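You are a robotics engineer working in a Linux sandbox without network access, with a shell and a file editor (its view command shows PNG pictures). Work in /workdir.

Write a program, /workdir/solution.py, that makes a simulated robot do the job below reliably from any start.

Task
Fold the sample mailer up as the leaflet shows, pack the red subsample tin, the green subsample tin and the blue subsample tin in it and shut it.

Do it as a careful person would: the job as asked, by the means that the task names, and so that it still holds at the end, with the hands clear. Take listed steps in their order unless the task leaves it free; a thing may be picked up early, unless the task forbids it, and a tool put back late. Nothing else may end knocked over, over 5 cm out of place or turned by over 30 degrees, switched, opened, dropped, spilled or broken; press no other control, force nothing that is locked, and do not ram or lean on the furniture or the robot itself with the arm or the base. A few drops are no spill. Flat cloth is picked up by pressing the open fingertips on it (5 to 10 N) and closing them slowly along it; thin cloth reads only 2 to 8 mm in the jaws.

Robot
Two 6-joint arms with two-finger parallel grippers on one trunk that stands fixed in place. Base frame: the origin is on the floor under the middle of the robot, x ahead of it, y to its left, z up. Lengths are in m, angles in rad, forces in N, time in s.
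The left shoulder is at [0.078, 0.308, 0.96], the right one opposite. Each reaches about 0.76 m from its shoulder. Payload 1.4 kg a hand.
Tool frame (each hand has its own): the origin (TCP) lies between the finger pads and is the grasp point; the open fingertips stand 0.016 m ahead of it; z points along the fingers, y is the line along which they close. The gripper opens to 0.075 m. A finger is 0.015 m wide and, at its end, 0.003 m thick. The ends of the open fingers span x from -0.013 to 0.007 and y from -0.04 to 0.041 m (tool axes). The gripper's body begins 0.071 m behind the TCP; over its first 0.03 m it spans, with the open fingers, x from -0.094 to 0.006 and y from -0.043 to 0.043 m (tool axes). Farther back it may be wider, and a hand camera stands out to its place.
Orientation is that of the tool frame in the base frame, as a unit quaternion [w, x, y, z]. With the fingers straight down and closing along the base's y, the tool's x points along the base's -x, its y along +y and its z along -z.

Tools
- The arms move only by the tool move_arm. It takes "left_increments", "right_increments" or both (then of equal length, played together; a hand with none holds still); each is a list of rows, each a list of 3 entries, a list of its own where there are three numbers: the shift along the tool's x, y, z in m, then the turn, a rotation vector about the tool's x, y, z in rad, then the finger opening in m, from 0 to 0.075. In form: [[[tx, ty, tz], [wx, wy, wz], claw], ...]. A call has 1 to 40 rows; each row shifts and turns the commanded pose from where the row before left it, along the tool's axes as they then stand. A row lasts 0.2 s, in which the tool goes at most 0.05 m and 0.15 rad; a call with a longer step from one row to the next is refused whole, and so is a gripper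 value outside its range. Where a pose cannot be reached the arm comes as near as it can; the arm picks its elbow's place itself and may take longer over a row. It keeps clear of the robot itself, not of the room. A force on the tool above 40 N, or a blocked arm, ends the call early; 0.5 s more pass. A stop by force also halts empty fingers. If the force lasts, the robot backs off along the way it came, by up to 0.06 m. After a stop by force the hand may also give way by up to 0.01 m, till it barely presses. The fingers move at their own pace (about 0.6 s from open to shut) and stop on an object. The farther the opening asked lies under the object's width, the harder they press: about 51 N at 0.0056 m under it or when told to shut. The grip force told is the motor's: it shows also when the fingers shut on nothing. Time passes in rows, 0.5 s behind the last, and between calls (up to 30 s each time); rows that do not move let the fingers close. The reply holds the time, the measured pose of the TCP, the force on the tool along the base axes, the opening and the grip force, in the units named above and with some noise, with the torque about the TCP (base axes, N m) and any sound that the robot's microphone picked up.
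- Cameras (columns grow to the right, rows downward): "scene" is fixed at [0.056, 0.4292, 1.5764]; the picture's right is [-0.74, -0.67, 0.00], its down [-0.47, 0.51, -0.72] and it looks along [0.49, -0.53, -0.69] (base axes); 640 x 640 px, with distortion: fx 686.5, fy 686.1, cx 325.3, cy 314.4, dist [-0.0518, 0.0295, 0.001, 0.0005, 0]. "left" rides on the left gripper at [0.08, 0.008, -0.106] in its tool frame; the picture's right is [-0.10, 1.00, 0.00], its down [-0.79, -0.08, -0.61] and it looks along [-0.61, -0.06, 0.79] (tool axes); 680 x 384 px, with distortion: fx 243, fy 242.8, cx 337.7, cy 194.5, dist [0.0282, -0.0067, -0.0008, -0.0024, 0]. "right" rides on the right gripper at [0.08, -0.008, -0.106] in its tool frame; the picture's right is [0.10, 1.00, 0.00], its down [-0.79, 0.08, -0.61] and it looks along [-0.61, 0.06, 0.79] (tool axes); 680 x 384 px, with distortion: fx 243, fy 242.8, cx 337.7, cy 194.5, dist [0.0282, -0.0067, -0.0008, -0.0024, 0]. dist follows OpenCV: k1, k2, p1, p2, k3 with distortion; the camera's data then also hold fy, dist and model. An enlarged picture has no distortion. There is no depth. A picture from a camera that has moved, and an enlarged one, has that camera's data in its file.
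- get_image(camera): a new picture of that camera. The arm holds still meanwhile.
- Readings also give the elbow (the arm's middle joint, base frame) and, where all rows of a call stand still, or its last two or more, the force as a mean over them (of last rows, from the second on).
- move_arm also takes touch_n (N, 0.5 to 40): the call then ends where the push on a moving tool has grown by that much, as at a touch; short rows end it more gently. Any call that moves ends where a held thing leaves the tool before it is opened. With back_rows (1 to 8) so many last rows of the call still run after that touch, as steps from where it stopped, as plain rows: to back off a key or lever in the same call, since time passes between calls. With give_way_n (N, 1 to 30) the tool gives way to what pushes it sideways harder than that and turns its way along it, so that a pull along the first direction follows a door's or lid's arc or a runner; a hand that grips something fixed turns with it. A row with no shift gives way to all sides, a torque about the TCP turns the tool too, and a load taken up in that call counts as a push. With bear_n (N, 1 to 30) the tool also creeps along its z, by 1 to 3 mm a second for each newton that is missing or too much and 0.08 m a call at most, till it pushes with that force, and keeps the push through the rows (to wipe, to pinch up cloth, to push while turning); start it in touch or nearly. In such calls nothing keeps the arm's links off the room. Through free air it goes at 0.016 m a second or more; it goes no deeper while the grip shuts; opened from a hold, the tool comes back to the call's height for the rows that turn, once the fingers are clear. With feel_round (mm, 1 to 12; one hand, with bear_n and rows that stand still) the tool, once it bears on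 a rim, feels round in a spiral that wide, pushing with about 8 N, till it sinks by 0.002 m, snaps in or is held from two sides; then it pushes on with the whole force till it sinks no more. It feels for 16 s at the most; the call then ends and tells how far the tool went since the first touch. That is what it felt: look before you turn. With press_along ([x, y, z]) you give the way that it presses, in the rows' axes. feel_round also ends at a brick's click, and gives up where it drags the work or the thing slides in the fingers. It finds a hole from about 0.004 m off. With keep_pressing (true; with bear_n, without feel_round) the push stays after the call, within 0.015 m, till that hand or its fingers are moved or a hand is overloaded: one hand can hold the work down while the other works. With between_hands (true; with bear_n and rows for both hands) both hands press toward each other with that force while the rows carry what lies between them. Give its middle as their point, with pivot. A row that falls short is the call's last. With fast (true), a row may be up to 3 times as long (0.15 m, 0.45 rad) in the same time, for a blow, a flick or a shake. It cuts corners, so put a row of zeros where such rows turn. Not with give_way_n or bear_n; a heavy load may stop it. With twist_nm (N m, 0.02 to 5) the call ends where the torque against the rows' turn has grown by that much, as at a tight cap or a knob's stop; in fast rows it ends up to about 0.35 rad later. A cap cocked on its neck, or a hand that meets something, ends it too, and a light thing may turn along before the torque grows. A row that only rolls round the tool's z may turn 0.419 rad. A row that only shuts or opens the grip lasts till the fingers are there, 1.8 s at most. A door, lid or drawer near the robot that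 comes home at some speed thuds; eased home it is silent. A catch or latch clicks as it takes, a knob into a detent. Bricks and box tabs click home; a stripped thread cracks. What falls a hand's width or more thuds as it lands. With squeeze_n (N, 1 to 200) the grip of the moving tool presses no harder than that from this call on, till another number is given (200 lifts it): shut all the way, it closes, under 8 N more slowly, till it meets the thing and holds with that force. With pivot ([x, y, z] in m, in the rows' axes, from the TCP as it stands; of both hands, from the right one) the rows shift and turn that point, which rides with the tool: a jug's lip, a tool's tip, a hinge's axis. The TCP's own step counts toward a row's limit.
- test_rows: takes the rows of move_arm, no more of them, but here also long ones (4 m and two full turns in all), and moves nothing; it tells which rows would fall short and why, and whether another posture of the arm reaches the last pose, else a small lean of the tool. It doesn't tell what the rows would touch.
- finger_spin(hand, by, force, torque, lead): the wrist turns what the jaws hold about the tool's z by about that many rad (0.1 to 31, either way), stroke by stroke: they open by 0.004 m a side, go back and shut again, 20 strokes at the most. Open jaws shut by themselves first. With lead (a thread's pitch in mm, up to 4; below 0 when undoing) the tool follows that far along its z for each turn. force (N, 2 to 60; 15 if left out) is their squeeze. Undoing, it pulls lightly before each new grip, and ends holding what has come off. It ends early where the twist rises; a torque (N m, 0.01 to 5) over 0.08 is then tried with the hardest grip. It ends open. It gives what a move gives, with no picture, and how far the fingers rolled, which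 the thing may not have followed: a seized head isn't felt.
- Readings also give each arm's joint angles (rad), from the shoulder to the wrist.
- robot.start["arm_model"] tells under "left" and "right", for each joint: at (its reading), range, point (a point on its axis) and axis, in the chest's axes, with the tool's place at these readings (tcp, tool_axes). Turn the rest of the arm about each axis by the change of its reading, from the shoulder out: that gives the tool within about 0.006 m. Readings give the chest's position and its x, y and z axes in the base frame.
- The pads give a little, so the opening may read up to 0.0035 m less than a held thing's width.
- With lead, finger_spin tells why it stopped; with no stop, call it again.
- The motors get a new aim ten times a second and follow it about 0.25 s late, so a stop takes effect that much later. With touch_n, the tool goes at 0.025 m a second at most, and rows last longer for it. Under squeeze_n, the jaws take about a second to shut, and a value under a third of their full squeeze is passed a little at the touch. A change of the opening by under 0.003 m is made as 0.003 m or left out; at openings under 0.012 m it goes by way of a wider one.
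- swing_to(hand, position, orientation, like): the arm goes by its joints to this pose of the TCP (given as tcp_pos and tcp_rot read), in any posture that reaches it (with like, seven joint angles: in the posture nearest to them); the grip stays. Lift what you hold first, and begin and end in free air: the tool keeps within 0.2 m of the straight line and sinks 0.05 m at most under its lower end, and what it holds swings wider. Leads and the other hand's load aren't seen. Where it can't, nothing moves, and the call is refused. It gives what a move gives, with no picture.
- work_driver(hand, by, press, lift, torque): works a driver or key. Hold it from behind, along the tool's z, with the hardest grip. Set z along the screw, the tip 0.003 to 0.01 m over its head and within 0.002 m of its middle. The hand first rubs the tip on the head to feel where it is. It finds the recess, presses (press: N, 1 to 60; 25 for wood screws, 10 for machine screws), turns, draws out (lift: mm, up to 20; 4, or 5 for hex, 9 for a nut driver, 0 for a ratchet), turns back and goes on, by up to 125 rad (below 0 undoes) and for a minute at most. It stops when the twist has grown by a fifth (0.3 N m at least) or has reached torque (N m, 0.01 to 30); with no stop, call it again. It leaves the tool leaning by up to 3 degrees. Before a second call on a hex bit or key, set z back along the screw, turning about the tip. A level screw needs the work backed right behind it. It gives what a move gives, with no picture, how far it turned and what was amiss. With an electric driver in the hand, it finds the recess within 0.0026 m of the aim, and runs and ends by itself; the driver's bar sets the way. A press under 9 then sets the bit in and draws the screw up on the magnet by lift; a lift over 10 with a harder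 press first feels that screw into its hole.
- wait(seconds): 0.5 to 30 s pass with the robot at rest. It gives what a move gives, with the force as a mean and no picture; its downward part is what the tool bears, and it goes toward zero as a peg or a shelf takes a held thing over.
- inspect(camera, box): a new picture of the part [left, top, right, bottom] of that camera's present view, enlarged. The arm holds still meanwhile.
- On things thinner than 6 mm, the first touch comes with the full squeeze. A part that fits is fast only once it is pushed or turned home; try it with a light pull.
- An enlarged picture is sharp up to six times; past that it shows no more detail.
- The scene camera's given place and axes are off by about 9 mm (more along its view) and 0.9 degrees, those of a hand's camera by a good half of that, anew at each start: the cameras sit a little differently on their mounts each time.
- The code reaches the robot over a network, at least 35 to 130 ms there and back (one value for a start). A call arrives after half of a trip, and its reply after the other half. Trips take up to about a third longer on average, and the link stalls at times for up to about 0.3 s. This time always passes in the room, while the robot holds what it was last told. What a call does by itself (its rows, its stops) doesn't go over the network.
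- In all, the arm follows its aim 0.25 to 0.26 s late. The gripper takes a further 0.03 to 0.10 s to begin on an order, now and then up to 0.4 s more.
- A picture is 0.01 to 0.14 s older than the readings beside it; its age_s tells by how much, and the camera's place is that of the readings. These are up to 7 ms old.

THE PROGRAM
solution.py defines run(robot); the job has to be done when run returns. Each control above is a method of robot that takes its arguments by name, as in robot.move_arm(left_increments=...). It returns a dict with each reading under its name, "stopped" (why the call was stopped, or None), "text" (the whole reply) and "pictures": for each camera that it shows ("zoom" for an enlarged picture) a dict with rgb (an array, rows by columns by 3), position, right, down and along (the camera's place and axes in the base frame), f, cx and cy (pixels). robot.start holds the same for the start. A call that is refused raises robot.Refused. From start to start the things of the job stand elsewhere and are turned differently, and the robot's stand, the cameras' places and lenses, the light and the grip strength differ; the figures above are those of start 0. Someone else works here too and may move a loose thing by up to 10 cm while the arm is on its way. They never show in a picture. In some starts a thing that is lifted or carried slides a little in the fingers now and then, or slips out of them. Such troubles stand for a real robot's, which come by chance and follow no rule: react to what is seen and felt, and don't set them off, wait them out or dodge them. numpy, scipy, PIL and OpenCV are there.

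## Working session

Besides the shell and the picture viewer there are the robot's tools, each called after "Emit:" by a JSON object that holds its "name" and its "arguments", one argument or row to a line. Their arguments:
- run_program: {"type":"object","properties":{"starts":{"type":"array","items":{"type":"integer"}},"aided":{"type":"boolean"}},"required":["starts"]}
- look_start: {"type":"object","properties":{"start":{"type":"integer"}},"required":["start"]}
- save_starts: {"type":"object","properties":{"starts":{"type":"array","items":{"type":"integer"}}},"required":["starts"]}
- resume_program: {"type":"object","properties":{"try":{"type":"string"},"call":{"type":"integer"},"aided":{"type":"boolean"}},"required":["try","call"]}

Start 0 reads:
time: 0.0
left_tcp_pos: [0.2836, 0.4251, 0.9473]
left_tcp_rot: [-0.012, -0.007, 1.0, 0.003]
left_ft_force: [0.4, -0.1, 0.0]
left_ft_torque: [0.0, -0.04, 0.0]
left_gripper_width: 0.075
left_gripper_force: 0.1
left_joint angles: [-0.431, 0.115, 0.0, 1.836, 1.208, 1.587, -0.415]
left_elbow: [0.106, 0.3211, 1.2221]
right_tcp_pos: [0.3178, -0.2329, 0.9496]
right_tcp_rot: [-0.001, -0.002, 1.0, 0.005]
right_ft_force: [-0.3, -0.5, -0.7]
right_ft_torque: [-0.01, -0.03, 0.01]
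right_gripper_width: 0.075
right_gripper_force: 0.0
right_joint angles: [0.213, 0.147, 0.0, 1.787, 1.206, 1.56, 0.209]
right_elbow: [0.117, -0.2879, 1.2209]
chest position: [-0.0003, 0.0001, 0.96]
chest axes: [[1.0, -0.0002, 0.0], [0.0002, 1.0, 0.0], [0.0, 0.0, 1.0]]
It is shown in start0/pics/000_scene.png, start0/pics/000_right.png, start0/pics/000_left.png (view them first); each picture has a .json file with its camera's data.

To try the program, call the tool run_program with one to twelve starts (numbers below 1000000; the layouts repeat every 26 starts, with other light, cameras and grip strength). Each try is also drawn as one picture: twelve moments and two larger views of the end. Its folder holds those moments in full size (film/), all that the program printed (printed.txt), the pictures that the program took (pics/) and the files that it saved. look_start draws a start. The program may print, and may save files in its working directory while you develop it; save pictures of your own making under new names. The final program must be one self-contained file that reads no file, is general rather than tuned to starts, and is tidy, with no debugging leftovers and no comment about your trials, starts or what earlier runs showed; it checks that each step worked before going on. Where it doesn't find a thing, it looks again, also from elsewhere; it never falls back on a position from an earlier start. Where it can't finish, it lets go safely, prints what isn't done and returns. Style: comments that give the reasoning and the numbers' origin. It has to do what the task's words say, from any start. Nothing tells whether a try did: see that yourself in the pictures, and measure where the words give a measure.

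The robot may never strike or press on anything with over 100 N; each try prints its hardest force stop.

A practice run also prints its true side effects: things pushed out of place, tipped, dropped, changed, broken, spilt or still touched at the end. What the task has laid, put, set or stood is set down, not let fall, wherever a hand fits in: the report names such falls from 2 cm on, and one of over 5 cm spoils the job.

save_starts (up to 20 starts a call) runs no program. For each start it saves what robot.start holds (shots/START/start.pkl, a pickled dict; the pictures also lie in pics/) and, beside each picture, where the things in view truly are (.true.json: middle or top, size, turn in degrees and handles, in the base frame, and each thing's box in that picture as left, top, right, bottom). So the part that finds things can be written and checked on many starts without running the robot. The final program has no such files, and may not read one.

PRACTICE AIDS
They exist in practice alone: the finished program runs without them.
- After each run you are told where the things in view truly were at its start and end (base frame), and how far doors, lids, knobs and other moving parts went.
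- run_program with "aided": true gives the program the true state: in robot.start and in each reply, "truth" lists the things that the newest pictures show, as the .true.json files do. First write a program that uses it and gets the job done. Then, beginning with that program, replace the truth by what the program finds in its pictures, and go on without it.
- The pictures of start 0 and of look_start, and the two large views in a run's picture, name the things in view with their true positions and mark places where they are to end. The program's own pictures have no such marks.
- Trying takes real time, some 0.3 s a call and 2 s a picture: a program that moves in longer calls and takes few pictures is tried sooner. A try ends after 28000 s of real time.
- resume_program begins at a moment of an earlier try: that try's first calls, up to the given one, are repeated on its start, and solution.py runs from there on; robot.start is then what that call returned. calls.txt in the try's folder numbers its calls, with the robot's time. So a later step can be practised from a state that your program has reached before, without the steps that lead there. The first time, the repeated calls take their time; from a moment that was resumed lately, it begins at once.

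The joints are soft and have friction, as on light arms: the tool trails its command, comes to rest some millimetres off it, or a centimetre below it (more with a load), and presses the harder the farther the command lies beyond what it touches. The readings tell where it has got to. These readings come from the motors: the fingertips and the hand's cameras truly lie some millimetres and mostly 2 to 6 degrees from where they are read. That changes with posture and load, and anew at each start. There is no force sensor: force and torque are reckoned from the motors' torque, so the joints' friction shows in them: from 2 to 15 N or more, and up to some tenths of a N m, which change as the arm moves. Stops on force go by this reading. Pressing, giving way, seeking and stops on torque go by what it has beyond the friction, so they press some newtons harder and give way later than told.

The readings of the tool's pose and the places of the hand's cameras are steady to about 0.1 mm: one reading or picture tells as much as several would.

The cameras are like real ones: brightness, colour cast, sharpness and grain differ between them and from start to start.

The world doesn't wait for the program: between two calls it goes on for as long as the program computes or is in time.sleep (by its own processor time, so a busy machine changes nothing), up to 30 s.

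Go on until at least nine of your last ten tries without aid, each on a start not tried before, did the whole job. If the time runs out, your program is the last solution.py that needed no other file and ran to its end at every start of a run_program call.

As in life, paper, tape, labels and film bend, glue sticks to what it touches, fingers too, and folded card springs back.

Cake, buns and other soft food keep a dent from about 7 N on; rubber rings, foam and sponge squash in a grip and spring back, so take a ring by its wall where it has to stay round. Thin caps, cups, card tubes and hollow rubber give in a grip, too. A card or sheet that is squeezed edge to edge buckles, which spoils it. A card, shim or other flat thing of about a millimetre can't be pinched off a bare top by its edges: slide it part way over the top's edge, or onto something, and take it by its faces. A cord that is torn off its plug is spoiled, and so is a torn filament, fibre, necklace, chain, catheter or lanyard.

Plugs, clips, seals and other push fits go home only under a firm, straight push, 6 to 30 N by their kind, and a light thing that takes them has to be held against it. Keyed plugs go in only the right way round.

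```bash
cd /workdir; ls -laR . | head -60; cat start0/pics/*.json
```

```text
.:
total 16
drwxr-xr-x  4 agent agent 4096 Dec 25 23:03 .
drwxr-xr-x 22 root  root  4096 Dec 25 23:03 ..
drwxr-xr-x  2 agent agent 4096 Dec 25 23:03 pics
drwxr-xr-x  3 agent agent 4096 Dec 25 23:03 start0

./pics:
total 8
drwxr-xr-x 2 agent agent 4096 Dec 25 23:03 .
drwxr-xr-x 4 agent agent 4096 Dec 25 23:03 ..

./start0:
total 12
drwxr-xr-x 3 agent agent 4096 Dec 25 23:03 .
drwxr-xr-x 4 agent agent 4096 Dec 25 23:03 ..
drwxr-xr-x 2 agent agent 4096 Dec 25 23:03 pics

./start0/pics:
total 1320
drwxr-xr-x 2 agent agent   4096 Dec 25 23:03 .
drwxr-xr-x 3 agent agent   4096 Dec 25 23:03 ..
-rw-r--r-- 1 agent agent    276 Jan  1  1970 000_left.json
-rw-r--r-- 1 agent agent 331131 Jan  1  1970 000_left.png
-rw-r--r-- 1 agent agent    277 Jan  1  1970 000_right.json
-rw-r--r-- 1 agent agent 368572 Jan  1  1970 000_right.png
-rw-r--r-- 1 agent agent    275 Jan  1  1970 000_scene.json
-rw-r--r-- 1 agent agent 627669 Jan  1  1970 000_scene.png
{"position": [0.2078, 0.4305, 1.0559], "right": [0.083, 0.9965, 0.0053], "down": [0.8026, -0.07, 0.5925], "along": [0.5908, -0.0449, -0.8056], "f": 243.0, "cx": 337.7, "cy": 194.5, "fy": 242.8, "dist": [0.0282, -0.0067, -0.0008, -0.0024, 0], "model": "radial", "age_s": 0.123}{"position": [0.2382, -0.2422, 1.0569], "right": [-0.1013, 0.9948, 0.0112], "down": [0.787, 0.0732, 0.6127], "along": [0.6087, 0.0709, -0.7902], "f": 243.0, "cx": 337.7, "cy": 194.5, "fy": 242.8, "dist": [0.0282, -0.0067, -0.0008, -0.0024, 0], "model": "radial", "age_s": 0.11}{"position": [0.056, 0.4292, 1.5764], "right": [-0.7385, -0.6742, 0.0], "down": [-0.4675, 0.5121, -0.7206], "along": [0.4858, -0.5321, -0.6934], "f": 686.5, "cx": 325.3, "cy": 314.4, "fy": 686.1, "dist": [-0.0518, 0.0295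, 0.001, 0.0005, 0], "model": "radial", "age_s": 0.141}
```

View /workdir/start0/pics/000_scene.png

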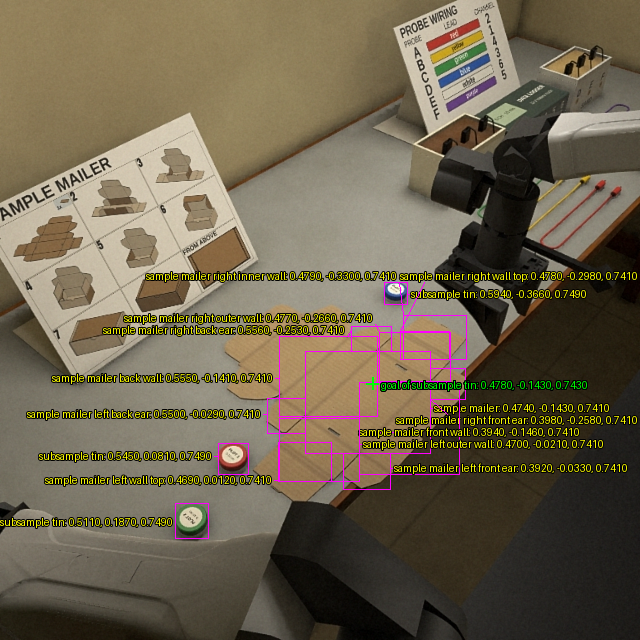

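View /workdir/start0/pics/000_right.png

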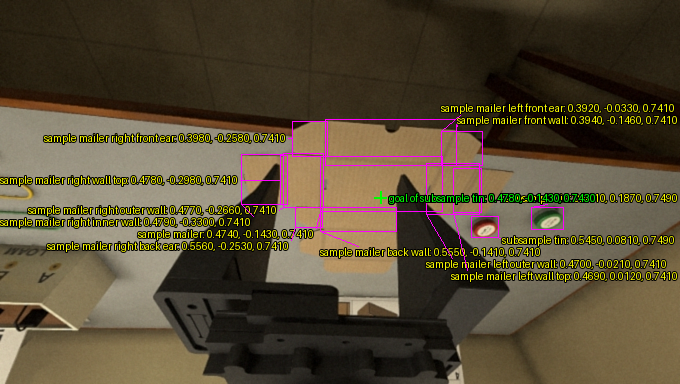

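View /workdir/start0/pics/000_left.png

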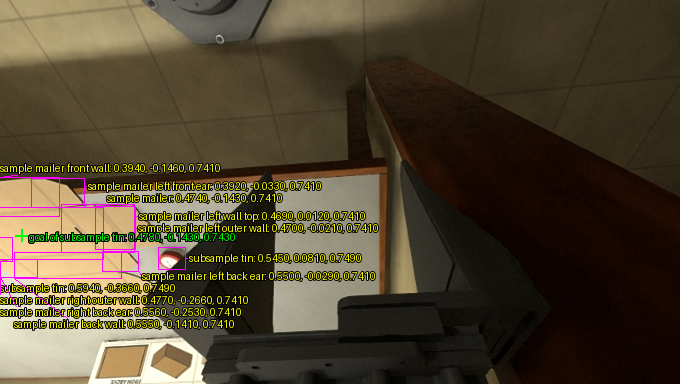

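Emit:
{"name": "save_starts", "arguments": {
  "starts": [0,1,2,3,4,5,6,7,8,9,10,11,12,13,14,15,16,17,18,19]
}}

```text
shots/0: start.pkl, pics/000_scene.true.json, pics/000_right.true.json, pics/000_left.true.json
shots/1: start.pkl, pics/000_scene.true.json, pics/000_right.true.json, pics/000_left.true.json
shots/2: start.pkl, pics/000_scene.true.json, pics/000_right.true.json, pics/000_left.true.json
shots/3: start.pkl, pics/000_scene.true.json, pics/000_right.true.json, pics/000_left.true.json
shots/4: start.pkl, pics/000_scene.true.json, pics/000_right.true.json, pics/000_left.true.json
shots/5: start.pkl, pics/000_scene.true.json, pics/000_right.true.json, pics/000_left.true.json
shots/6: start.pkl, pics/000_scene.true.json, pics/000_right.true.json, pics/000_left.true.json
shots/7: start.pkl, pics/000_scene.true.json, pics/000_right.true.json, pics/000_left.true.json
shots/8: start.pkl, pics/000_scene.true.json, pics/000_right.true.json, pics/000_left.true.json
shots/9: start.pkl, pics/000_scene.true.json, pics/000_right.true.json, pics/000_left.true.json
shots/10: start.pkl, pics/000_scene.true.json, pics/000_right.true.json, pics/000_left.true.json
shots/11: start.pkl, pics/000_scene.true.json, pics/000_right.true.json, pics/000_left.true.json
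shots/12: start.pkl, pics/000_scene.true.json, pics/000_right.true.json, pics/000_left.true.json
shots/13: start.pkl, pics/000_scene.true.json, pics/000_right.true.json, pics/000_left.true.json
shots/14: start.pkl, pics/000_scene.true.json, pics/000_right.true.json, pics/000_left.true.json
shots/15: start.pkl, pics/000_scene.true.json, pics/000_right.true.json, pics/000_left.true.json
shots/16: start.pkl, pics/000_scene.true.json, pics/000_right.true.json, pics/000_left.true.json
shots/17: start.pkl, pics/000_scene.true.json, pics/000_right.true.json, pics/000_left.true.json
shots/18: start.pkl, pics/000_scene.true.json, pics/000_right.true.json, pics/000_left.true.json
shots/19: start.pkl, pics/000_scene.true.json, pics/000_right.true.json, pics/000_left.true.json
```

```bash
cd /workdir; ls -R shots | head -30; nproc; free -g; python3 -V; python3 -c "import cv2, scipy, numpy; print(cv2.__version__, scipy.__version__, numpy.__version__)"; pip list 2>/dev/null
```

```text
shots:
0
1
10
11
12
13
14
15
16
17
18
19
2
3
4
5
6
7
8
9

shots/0:
pics
start.pkl

shots/0/pics:
000_left.json
000_left.png
000_left.true.json
2
               total        used        free      shared  buff/cache   available
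Mem:               3           0           3           0           0           3
Swap:              0           0           0
Python 3.13.15
4.12.0 1.16.1 2.3.5
```

Emit:
{"name": "save_starts", "arguments": {
  "starts": [20,21,22,23,24,25]
}}

```text
shots/20: start.pkl, pics/000_scene.true.json, pics/000_right.true.json, pics/000_left.true.json
shots/21: start.pkl, pics/000_scene.true.json, pics/000_right.true.json, pics/000_left.true.json
shots/22: start.pkl, pics/000_scene.true.json, pics/000_right.true.json, pics/000_left.true.json
shots/23: start.pkl, pics/000_scene.true.json, pics/000_right.true.json, pics/000_left.true.json
shots/24: start.pkl, pics/000_scene.true.json, pics/000_right.true.json, pics/000_left.true.json
shots/25: start.pkl, pics/000_scene.true.json, pics/000_right.true.json, pics/000_left.true.json
```

```bash
cd /workdir; cat shots/0/pics/000_scene.true.json; echo; python3 -c "
import pickle
d=pickle.load(open('shots/0/start.pkl','rb'))
for k,v in d.items():
    if k=='pictures':
        for c,p in v.items(): print(c,{kk:(vv.shape if hasattr(vv,'shape') and kk=='rgb' else vv) for kk,vv in p.items()})
    else: print(k,v)
"
```

```text
{"time_s": 0.0, "things": [{"name": "sample mailer", "centre": [0.474, -0.143, 0.741], "size": [0.186, 0.103, 0.003], "yaw": -88.0, "tilt": 0, "foot_top_z": [0.74, 0.743], "box": [305, 351, 430, 453]}, {"name": "subsample tin", "centre": [0.545, 0.081, 0.749], "size": [0.042, 0.042, 0.019], "yaw": 179.0, "tilt": 0, "foot_top_z": [0.74, 0.759], "box": [218, 443, 248, 474]}, {"name": "sample mailer inside", "top": [0.478, -0.143, 0.743], "size": [0.142, 0.076], "yaw": -88.0}, {"name": "subsample tin", "centre": [0.511, 0.187, 0.749], "size": [0.042, 0.042, 0.019], "yaw": 0.0, "tilt": 0, "foot_top_z": [0.74, 0.759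], "box": [175, 503, 208, 538]}, {"name": "subsample tin", "centre": [0.594, -0.366, 0.749], "size": [0.042, 0.042, 0.019], "yaw": 173.0, "tilt": 0, "foot_top_z": [0.74, 0.759], "box": [384, 282, 407, 304]}, {"name": "sample mailer right front ear", "centre": [0.398, -0.258, 0.741], "handles": [[0.402, -0.275, 0.741]], "moves": "turns", "axis": [-1.0, -0.03, 0.0], "pivot": [0.395, -0.235, 0.741], "now": -0.0, "shut_open": [90.0, 0.0], "box": [430, 368, 465, 399]}, {"name": "sample mailer front wall", "centre": [0.394, -0.146, 0.741], "moves": "turns", "axis": [-0.03, 1.0, 0.0], "pivot": [0.422, -0.145, 0.741], "now": -0.0, "shut_open": [90.0, 0.0], "box": [359, 382, 459, 474]}, {"name": "sample mailer right outer wall", "centre": [0.477, -0.266, 0.741], "moves": "turns", "axis": [-1.0, -0.03, 0.0], "pivot": [0.477, -0.237, 0.741], "now": -0.0, "shut_open": [90.0, 0.0], "box": [379, 332, 450, 381]}, {"name": "sample mailer right wall top", "centre": [0.478, -0.298, 0.741], "moves": "turns", "axis": [-1.0, -0.03, 0.0], "pivot": [0.478, -0.295, 0.741], "now": -0.0, "shut_open": [90.0, 0.0], "box": [400, 331, 449, 359]}, {"name": "sample mailer right inner wall", "centre": [0.479, -0.33, 0.741], "handles": [[0.48, -0.35, 0.741]], "moves": "turns", "axis": [-1.0, -0.03, 0.0], "pivot": [0.479, -0.301, 0.741], "now": 0.0, "shut_open": [90.0, 0.0], "box": [403, 315, 466, 359]}, {"name": "sample mailer left front ear", "centre": [0.392, -0.033, 0.741], "handles": [[0.395, -0.016, 0.741]], "moves": "turns", "axis": [1.0, 0.03, 0.0], "pivot": [0.39, -0.056, 0.741], "now": -0.0, "shut_open": [90.0, 0.0], "box": [343, 453, 390, 489]}, {"name": "sample mailer right back ear", "centre": [0.556, -0.253, 0.741], "handles": [[0.553, -0.27, 0.741]], "moves": "turns", "axis": [-1.0, -0.03,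 0.0], "pivot": [0.558, -0.231, 0.741], "now": 0.0, "shut_open": [90.0, 0.0], "box": [351, 326, 391, 351]}, {"name": "sample mailer back wall", "centre": [0.555, -0.141, 0.741], "moves": "turns", "axis": [0.03, -1.0, 0.0], "pivot": [0.525, -0.142, 0.741], "now": -0.0, "shut_open": [90.0, 0.0], "box": [279, 336, 377, 416]}, {"name": "sample mailer left outer wall", "centre": [0.47, -0.021, 0.741], "moves": "turns", "axis": [1.0, 0.03, 0.0], "pivot": [0.471, -0.05, 0.741], "now": -0.0, "shut_open": [90.0, 0.0], "box": [279, 418, 359, 481]}, {"name": "sample mailer left wall top", "centre": [0.469, 0.012, 0.741], "moves": "turns", "axis": [1.0, 0.03, 0.0], "pivot": [0.47, 0.008, 0.741], "now": -0.0, "shut_open": [90.0, 0.0], "box": [278, 442, 331, 481]}, {"name": "sample mailer left back ear", "centre": [0.55, -0.029, 0.741], "handles": [[0.545, -0.012, 0.741]], "moves": "turns", "axis": [1.0, 0.03, 0.0], "pivot": [0.553, -0.051, 0.741], "now": 0.0, "shut_open": [90.0, 0.0], "box": [267, 398, 305, 433]}]}
stopped None
text time: 0.0
left_tcp_pos: [0.2836, 0.4251, 0.9473]
left_tcp_rot: [-0.012, -0.007, 1.0, 0.003]
left_ft_force: [0.4, -0.1, 0.0]
left_ft_torque: [0.0, -0.04, 0.0]
left_gripper_width: 0.075
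left_gripper_force: 0.1
left_joint angles: [-0.431, 0.115, 0.0, 1.836, 1.208, 1.587, -0.415]
left_elbow: [0.106, 0.3211, 1.2221]
right_tcp_pos: [0.3178, -0.2329, 0.9496]
right_tcp_rot: [-0.001, -0.002, 1.0, 0.005]
right_ft_force: [-0.3, -0.5, -0.7]
right_ft_torque: [-0.01, -0.03, 0.01]
right_gripper_width: 0.075
right_gripper_force: 0.0
right_joint angles: [0.213, 0.147, 0.0, 1.787, 1.206, 1.56, 0.209]
right_elbow: [0.117, -0.2879, 1.2209]
chest position: [-0.0003, 0.0001, 0.96]
chest axes: [[1.0, -0.0002, 0.0], [0.0002, 1.0, 0.0], [0.0, 0.0, 1.0]]
time 0.0
left_tcp_pos [0.2836, 0.4251, 0.9473]
left_tcp_rot [-0.012, -0.007, 1.0, 0.003]
left_ft_force [0.4, -0.1, 0.0]
left_ft_torque [0.0, -0.04, 0.0]
left_gripper_width 0.075
left_gripper_force 0.1
left_joint angles [-0.431, 0.115, 0.0, 1.836, 1.208, 1.587, -0.415]
left_elbow [0.106, 0.3211, 1.2221]
right_tcp_pos [0.3178, -0.2329, 0.9496]
right_tcp_rot [-0.001, -0.002, 1.0, 0.005]
right_ft_force [-0.3, -0.5, -0.7]
right_ft_torque [-0.01, -0.03, 0.01]
right_gripper_width 0.075
right_gripper_force 0.0
right_joint angles [0.213, 0.147, 0.0, 1.787, 1.206, 1.56, 0.209]
right_elbow [0.117, -0.2879, 1.2209]
chest position [-0.0003, 0.0001, 0.96]
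chest axes [[1.0, -0.0002, 0.0], [0.0002, 1.0, 0.0], [0.0, 0.0, 1.0]]
scene {'position': array([0.056 , 0.4292, 1.5764]), 'right': array([-0.7385, -0.6742,  0.    ]), 'down': array([-0.4675,  0.5121, -0.7206]), 'along': array([ 0.4858, -0.5321, -0.6934]), 'f': 686.5, 'cx': 325.3, 'cy': 314.4, 'fy': 686.1, 'dist': array([-0.0518,  0.0295,  0.001 ,  0.0005,  0.    ]), 'model': 'radial', 'age_s': 0.141, 'rgb': (640, 640, 3)}
right {'position': array([ 0.2382, -0.2422,  1.0569]), 'right': array([-0.1013,  0.9948,  0.0112]), 'down': array([0.787 , 0.0732, 0.6127]), 'along': array([ 0.6087,  0.0709, -0.7902]), 'f': 243.0, 'cx': 337.7, 'cy': 194.5, 'fy': 242.8, 'dist': array([ 0.0282, -0.0067, -0.0008, -0.0024,  0.    ]), 'model': 'radial', 'age_s': 0.11, 'rgb': (384, 680, 3)}
left {'position': array([0.2078, 0.4305, 1.0559]), 'right': array([0.083 , 0.9965, 0.0053]), 'down': array([ 0.8026, -0.07  ,  0.5925]), 'along': array([ 0.5908, -0.0449, -0.8056]), 'f': 243.0, 'cx': 337.7, 'cy': 194.5, 'fy': 242.8, 'dist': array([ 0.0282, -0.0067, -0.0008, -0.0024,  0.    ]), 'model': 'radial', 'age_s': 0.123, 'rgb': (384, 680, 3)}
arm_model {'left': {'at': [-0.43075, 0.11572, 0.0, 1.83696, 1.20847, 1.5872, -0.41574], 'range': [[-2.58309, 3.01942], [-1.53589, 2.05949], [0.0, 0.0], [0.03491, 3.05433], [-1.53589, 1.53589], [0.03491, 3.10669], [-2.05949, 2.05949]], 'point': [[0.06, 0.3, -0.0409], [0.0782, 0.3083, 0.0], [0.0782, 0.3083, 0.0], [0.1059, 0.321, 0.2622], [0.3328, 0.4253, 0.2266], [0.3673, 0.4412, 0.1519], [0.3306, 0.425, 0.1174]], 'axis': [[0.0, 0.0, -1.0], [-0.4175, 0.9087, 0.0], [0.0, 0.0, 0.0], [-0.4175, 0.9087, 0.0], [-0.4175, 0.9087, 0.0], [0.9085, 0.4174, -0.0195], [0.0246, -0.0068, 0.9997]], 'slides': [False, False, False, False, False, False, False], 'tcp': [0.2834, 0.4252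, -0.0125], 'tool_axes': [[-0.9996, -0.015, 0.0245], [-0.0148, 0.9999, 0.0071], [-0.0246, 0.0068, -0.9997]]}, 'right': {'at': [0.21363, 0.14748, 0.0, 1.78739, 1.2055, 1.55998, 0.20961], 'range': [[-2.58309, 3.01942], [-1.53589, 2.05949], [0.0, 0.0], [0.03491, 3.05433], [-1.53589, 1.53589], [0.03491, 3.10669], [-2.05949, 2.05949]], 'point': [[0.06, -0.3, -0.0409], [0.0795, -0.2957, 0.0], [0.0795, -0.2957, 0.0], [0.1174, -0.2875, 0.2611], [0.3621, -0.2344, 0.23], [0.4008, -0.2261, 0.156], [0.3621, -0.2341, 0.1207]], 'axis': [[0.0, 0.0, 1.0], [-0.2121, 0.9773, 0.0], [0.0, 0.0, 0.0], [-0.2121, 0.9773, 0.0], [-0.2121, 0.9773, 0.0], [-0.9773, -0.2121, -0.0012], [-0.0011, 0.0108, -0.9999]], 'slides': [False, False, False, False, False, False, False], 'tcp': [0.318, -0.2328, -0.0103], 'tool_axes': [[-1.0, -0.0041, 0.0011], [-0.0041, 0.9999, 0.0108], [-0.0011, 0.0108, -0.9999]]}}
```

View /workdir/shots/0/pics/000_scene.png

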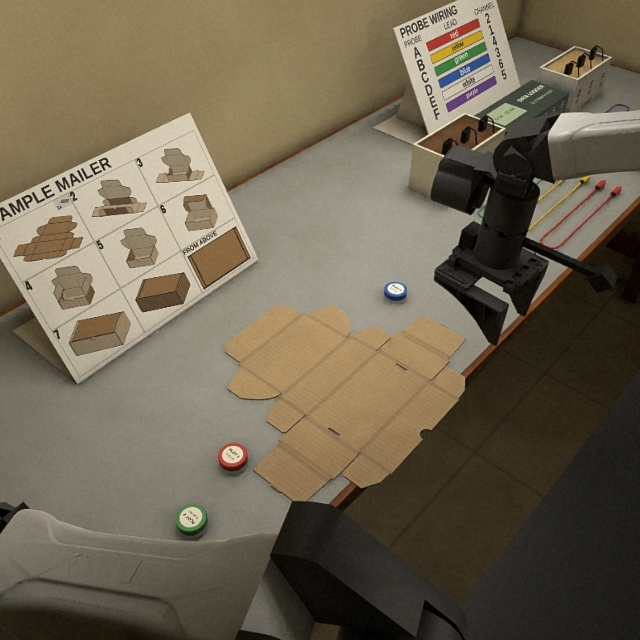

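```bash
cd /workdir; mkdir -p v; python3 -c "
from PIL import Image
for k in range(3):
    W=Image.new('RGB',(1920,1920))
    for i in range(9):
        s=k*9+i
        if s>25: break
        W.paste(Image.open(f'shots/{s}/pics/000_scene.png'),((i%3)*640,(i//3)*640))
    W.resize((1500,1500),Image.LANCZOS).save(f'v/m{k}.png')
"
python3 -c "
import json
for s in range(26):
    out=[]
    T={}
    for c in ['scene','left','right']:
        for t in json.load(open(f'shots/{s}/pics/000_{c}.true.json'))['things']:
            T[(t['name'],tuple(t.get('centre',t.get('top'))))]=t
    for (n,c),t in T.items():
        if n=='sample mailer': out.insert(0,f'M {c} {t[\"size\"]} {t[\"yaw\"]}')
        elif 'mailer' not in n: out.append(f'{n[-3:]} {c[:2]} {t.get(\"size\")}')
    print(s,*out)
"
cat > solution.py <<'E'
def run(robot):
    robot.inspect(camera='scene', box=[0,110,270,380])
    robot.inspect(camera='scene', box=[0,170,130,300])
    robot.inspect(camera='scene', box=[100,130,230,260])
    robot.inspect(camera='scene', box=[30,250,160,380])
    robot.inspect(camera='scene', box=[130,190,260,320])
    robot.inspect(camera='scene', box=[210,270,480,520])
E
```

```text
0 M (0.474, -0.143, 0.741) [0.186, 0.103, 0.003] -88.0 tin (0.545, 0.081) [0.042, 0.042, 0.019] tin (0.511, 0.187) [0.042, 0.042, 0.019] tin (0.594, -0.366) [0.042, 0.042, 0.019]
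1 M (0.463, 0.139, 0.741) [0.186, 0.103, 0.003] -122.0 tin (0.721, 0.241) [0.042, 0.042, 0.019] tin (0.544, 0.466) [0.042, 0.042, 0.019] tin (0.571, -0.214) [0.042, 0.042, 0.019]
2 M (0.401, -0.128, 0.741) [0.186, 0.103, 0.003] -103.0 tin (0.583, 0.07) [0.042, 0.042, 0.019] tin (0.53, 0.172) [0.042, 0.042, 0.019] tin (0.588, -0.329) [0.042, 0.042, 0.019]
3 M (0.466, -0.072, 0.741) [0.186, 0.103, 0.003] -98.0 tin (0.501, 0.233) [0.042, 0.042, 0.019] tin (0.524, 0.308) [0.042, 0.042, 0.019] tin (0.641, -0.327) [0.042, 0.042, 0.019]
4 M (0.371, -0.073, 0.741) [0.186, 0.103, 0.003] -80.0 tin (0.492, 0.24) [0.042, 0.042, 0.019] tin (0.472, 0.141) [0.042, 0.042, 0.019] tin (0.467, -0.323) [0.042, 0.042, 0.019]
5 M (0.412, -0.148, 0.741) [0.186, 0.103, 0.003] -98.0 tin (0.417, 0.148) [0.042, 0.042, 0.019] tin (0.615, 0.015) [0.042, 0.042, 0.019] tin (0.436, -0.438) [0.042, 0.042, 0.019]
6 M (0.418, 0.04, 0.741) [0.186, 0.103, 0.003] -91.0 tin (0.558, 0.263) [0.042, 0.042, 0.019] tin (0.688, 0.297) [0.042, 0.042, 0.019] tin (0.597, -0.231) [0.042, 0.042, 0.019]
7 M (0.431, -0.236, 0.741) [0.186, 0.103, 0.003] -79.0 tin (0.626, -0.026) [0.042, 0.042, 0.019] tin (0.658, 0.099) [0.042, 0.042, 0.019] tin (0.379, -0.482) [0.042, 0.042, 0.019]
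8 M (0.482, -0.108, 0.741) [0.186, 0.103, 0.003] -122.0 tin (0.461, 0.19) [0.042, 0.042, 0.019] tin (0.533, 0.153) [0.042, 0.042, 0.019] tin (0.44, -0.338) [0.042, 0.042, 0.019]
9 M (0.477, -0.241, 0.741) [0.186, 0.103, 0.003] 59.0 tin (0.621, 0.099) [0.042, 0.042, 0.019] tin (0.444, 0.213) [0.042, 0.042, 0.019] tin (0.562, -0.471) [0.042, 0.042, 0.019]
10 M (0.46, -0.147, 0.741) [0.186, 0.103, 0.003] -7.0 tin (0.387, 0.285) [0.042, 0.042, 0.019] tin (0.677, 0.117) [0.042, 0.042, 0.019] tin (0.585, -0.324) [0.042, 0.042, 0.019]
11 M (0.445, -0.053, 0.741) [0.186, 0.103, 0.003] -104.0 tin (0.421, 0.299) [0.042, 0.042, 0.019] tin (0.592, 0.284) [0.042, 0.042, 0.019] tin (0.525, -0.369) [0.042, 0.042, 0.019]
12 M (0.393, -0.122, 0.741) [0.186, 0.103, 0.003] -122.0 tin (0.372, 0.135) [0.042, 0.042, 0.019] tin (0.575, 0.235) [0.042, 0.042, 0.019] tin (0.297, -0.367) [0.042, 0.042, 0.019]
13 M (0.375, -0.171, 0.741) [0.186, 0.103, 0.003] -136.0 tin (0.294, 0.106) [0.042, 0.042, 0.019] tin (0.541, 0.161) [0.042, 0.042, 0.019] tin (0.544, -0.459) [0.042, 0.042, 0.019]
14 M (0.415, -0.036, 0.741) [0.186, 0.103, 0.003] -94.0 tin (0.647, 0.247) [0.042, 0.042, 0.019] tin (0.669, 0.095) [0.042, 0.042, 0.019] tin (0.541, -0.316) [0.042, 0.042, 0.019]
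15 M (0.427, -0.042, 0.741) [0.186, 0.103, 0.003] -97.0 tin (0.498, 0.216) [0.042, 0.042, 0.019] tin (0.609, 0.157) [0.042, 0.042, 0.019] tin (0.563, -0.313) [0.042, 0.042, 0.019]
16 M (0.463, -0.223, 0.741) [0.186, 0.103, 0.003] 165.0 tin (0.456, 0.127) [0.042, 0.042, 0.019] tin (0.514, -0.038) [0.042, 0.042, 0.019] tin (0.654, -0.468) [0.042, 0.042, 0.019]
17 M (0.465, 0.022, 0.741) [0.186, 0.103, 0.003] -93.0 tin (0.772, 0.128) [0.042, 0.042, 0.019] tin (0.71, 0.21) [0.042, 0.042, 0.019] tin (0.485, -0.235) [0.042, 0.042, 0.019]
18 M (0.488, -0.065, 0.741) [0.186, 0.103, 0.003] 98.0 tin (0.449, 0.197) [0.042, 0.042, 0.019] tin (0.431, 0.301) [0.042, 0.042, 0.019] tin (0.348, -0.286) [0.042, 0.042, 0.019]
19 M (0.465, -0.161, 0.741) [0.186, 0.103, 0.003] 171.0 tin (0.623, 0.161) [0.042, 0.042, 0.019] tin (0.399, 0.238) [0.042, 0.042, 0.019] tin (0.631, -0.433) [0.042, 0.042, 0.019]
20 M (0.485, -0.113, 0.741) [0.186, 0.103, 0.003] 50.0 tin (0.506, 0.1) [0.042, 0.042, 0.019] tin (0.412, 0.194) [0.042, 0.042, 0.019] tin (0.445, -0.557) [0.042, 0.042, 0.019]
21 M (0.449, -0.048, 0.741) [0.186, 0.103, 0.003] -97.0 tin (0.63, 0.125) [0.042, 0.042, 0.019] tin (0.398, 0.201) [0.042, 0.042, 0.019] tin (0.349, -0.309) [0.042, 0.042, 0.019]
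22 M (0.363, -0.067, 0.741) [0.186, 0.103, 0.003] -100.0 tin (0.536, 0.131) [0.042, 0.042, 0.019] tin (0.425, 0.221) [0.042, 0.042, 0.019] tin (0.338, -0.47) [0.042, 0.042, 0.019]
23 M (0.345, -0.116, 0.741) [0.186, 0.103, 0.003] -89.0 tin (0.502, 0.297) [0.042, 0.042, 0.019] tin (0.313, 0.217) [0.042, 0.042, 0.019] tin (0.467, -0.365) [0.042, 0.042, 0.019]
24 M (0.446, -0.175, 0.741) [0.186, 0.103, 0.003] -75.0 tin (0.618, 0.064) [0.042, 0.042, 0.019] tin (0.586, 0.213) [0.042, 0.042, 0.019] tin (0.515, -0.476) [0.042, 0.042, 0.019]
25 M (0.453, -0.077, 0.741) [0.186, 0.103, 0.003] -99.0 tin (0.425, 0.196) [0.042, 0.042, 0.019] tin (0.508, 0.218) [0.042, 0.042, 0.019] tin (0.611, -0.343) [0.042, 0.042, 0.019]
```

Emit:
{"name": "run_program", "arguments": {
  "starts": [0]
}}

```text
start 0: the program ran to its end; ended at 0 s after 6 calls; force stops 0; side effects: none; picture: runs/003_start0/film.png
truly, at the start (base frame, m): sample mailer middle [0.474, -0.143, 0.741], turned -88.0 degrees; subsample tin middle [0.545, 0.081, 0.749], turned 179.0 degrees; sample mailer inside top [0.478, -0.143, 0.743], turned -88.0 degrees; subsample tin middle [0.511, 0.187, 0.749], turned 0.0 degrees; subsample tin middle [0.594, -0.366, 0.749], turned 173.0 degrees; sample mailer right front ear middle [0.398, -0.258, 0.741], turned to -0.0 degrees (shut 90.0, open 0.0); sample mailer front wall middle [0.394, -0.146, 0.741], turned to -0.0 degrees (shut 90.0, open 0.0); sample mailer right outer wall middle [0.477, -0.266, 0.741], turned to -0.0 degrees (shut 90.0, open 0.0); sample mailer right wall top middle [0.478, -0.298, 0.741], turned to -0.0 degrees (shut 90.0, open 0.0); sample mailer right inner wall middle [0.479, -0.33, 0.741], turned to 0.0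 degrees (shut 90.0, open 0.0); sample mailer left front ear middle [0.392, -0.033, 0.741], turned to -0.0 degrees (shut 90.0, open 0.0); sample mailer right back ear middle [0.556, -0.253, 0.741], turned to 0.0 degrees (shut 90.0, open 0.0); sample mailer back wall middle [0.555, -0.141, 0.741], turned to -0.0 degrees (shut 90.0, open 0.0); sample mailer left outer wall middle [0.47, -0.021, 0.741], turned to -0.0 degrees (shut 90.0, open 0.0); sample mailer left wall top middle [0.469, 0.012, 0.741], turned to -0.0 degrees (shut 90.0, open 0.0); sample mailer left back ear middle [0.55, -0.029, 0.741], turned to 0.0 degrees (shut 90.0, open 0.0)
truly, at the end (base frame, m): sample mailer middle [0.474, -0.143, 0.741], turned -88.0 degrees; subsample tin middle [0.545, 0.081, 0.749], turned 179.0 degrees; sample mailer inside top [0.478, -0.143, 0.743], turned -88.0 degrees; subsample tin middle [0.511, 0.187, 0.749], turned 0.0 degrees; subsample tin middle [0.594, -0.366, 0.749], turned 173.0 degrees; sample mailer right front ear middle [0.398, -0.258, 0.741], turned to -0.0 degrees (shut 90.0, open 0.0); sample mailer front wall middle [0.394, -0.146, 0.741], turned to -0.0 degrees (shut 90.0, open 0.0); sample mailer right outer wall middle [0.477, -0.266, 0.741], turned to -0.0 degrees (shut 90.0, open 0.0); sample mailer right wall top middle [0.478, -0.298, 0.741], turned to -0.0 degrees (shut 90.0, open 0.0); sample mailer right inner wall middle [0.479, -0.33, 0.741], turned to 0.0 degrees (shut 90.0, open 0.0); sample mailer left front ear middle [0.392, -0.033, 0.741], turned to -0.0 degrees (shut 90.0, open 0.0); sample mailer right back ear middle [0.556, -0.253, 0.741], turned to 0.0 degrees (shut 90.0, open 0.0); sample mailer back wall middle [0.555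, -0.141, 0.741], turned to -0.0 degrees (shut 90.0, open 0.0); sample mailer left outer wall middle [0.47, -0.021, 0.741], turned to -0.0 degrees (shut 90.0, open 0.0); sample mailer left wall top middle [0.469, 0.012, 0.741], turned to -0.0 degrees (shut 90.0, open 0.0); sample mailer left back ear middle [0.55, -0.029, 0.741], turned to 0.0 degrees (shut 90.0, open 0.0)
truly, parts that move: sample mailer right front ear turns from 90 (shut) to 0 (open) degrees: -0 at the start, -0 to -0 on the way, -0 at the end; sample mailer front wall turns from 90 (shut) to 0 (open) degrees: -0 at the start, -0 to -0 on the way, -0 at the end; sample mailer right outer wall turns from 90 (shut) to 0 (open) degrees: -0 at the start, -0 to -0 on the way, -0 at the end; sample mailer right wall top turns from 90 (shut) to 0 (open) degrees: -0 at the start, -0 to -0 on the way, -0 at the end; sample mailer right inner wall turns from 90 (shut) to 0 (open) degrees: 0 at the start, 0 to 0 on the way, 0 at the end; sample mailer left front ear turns from 90 (shut) to 0 (open) degrees: -0 at the start, -0 to -0 on the way, -0 at the end; sample mailer right back ear turns from 90 (shut) to 0 (open) degrees: 0 at the start, 0 to 0 on the way, 0 at the end; sample mailer back wall turns from 90 (shut) to 0 (open) degrees: -0 at the start, -0 to -0 on the way, -0 at the end
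```

```bash
cd /workdir; ls -R runs | head -50
```

```text
runs:
003_start0

runs/003_start0:
calls.txt
film
film.png
pics
printed.txt
solution.py

runs/003_start0/film:
00_0s.png
01_0s.png
02_0s.png
03_0s.png
04_0s.png
05_0s.png
06_0s.png
07_0s.png
08_0s.png
09_0s.png
10_0s.png
11_0s.png

runs/003_start0/pics:
000_left.json
000_left.png
000_right.json
000_right.png
000_scene.json
000_scene.png
001_zoom.json
001_zoom.png
002_zoom.json
002_zoom.png
003_zoom.json
003_zoom.png
004_zoom.json
004_zoom.png
005_zoom.json
005_zoom.png
006_zoom.json
006_zoom.png
```

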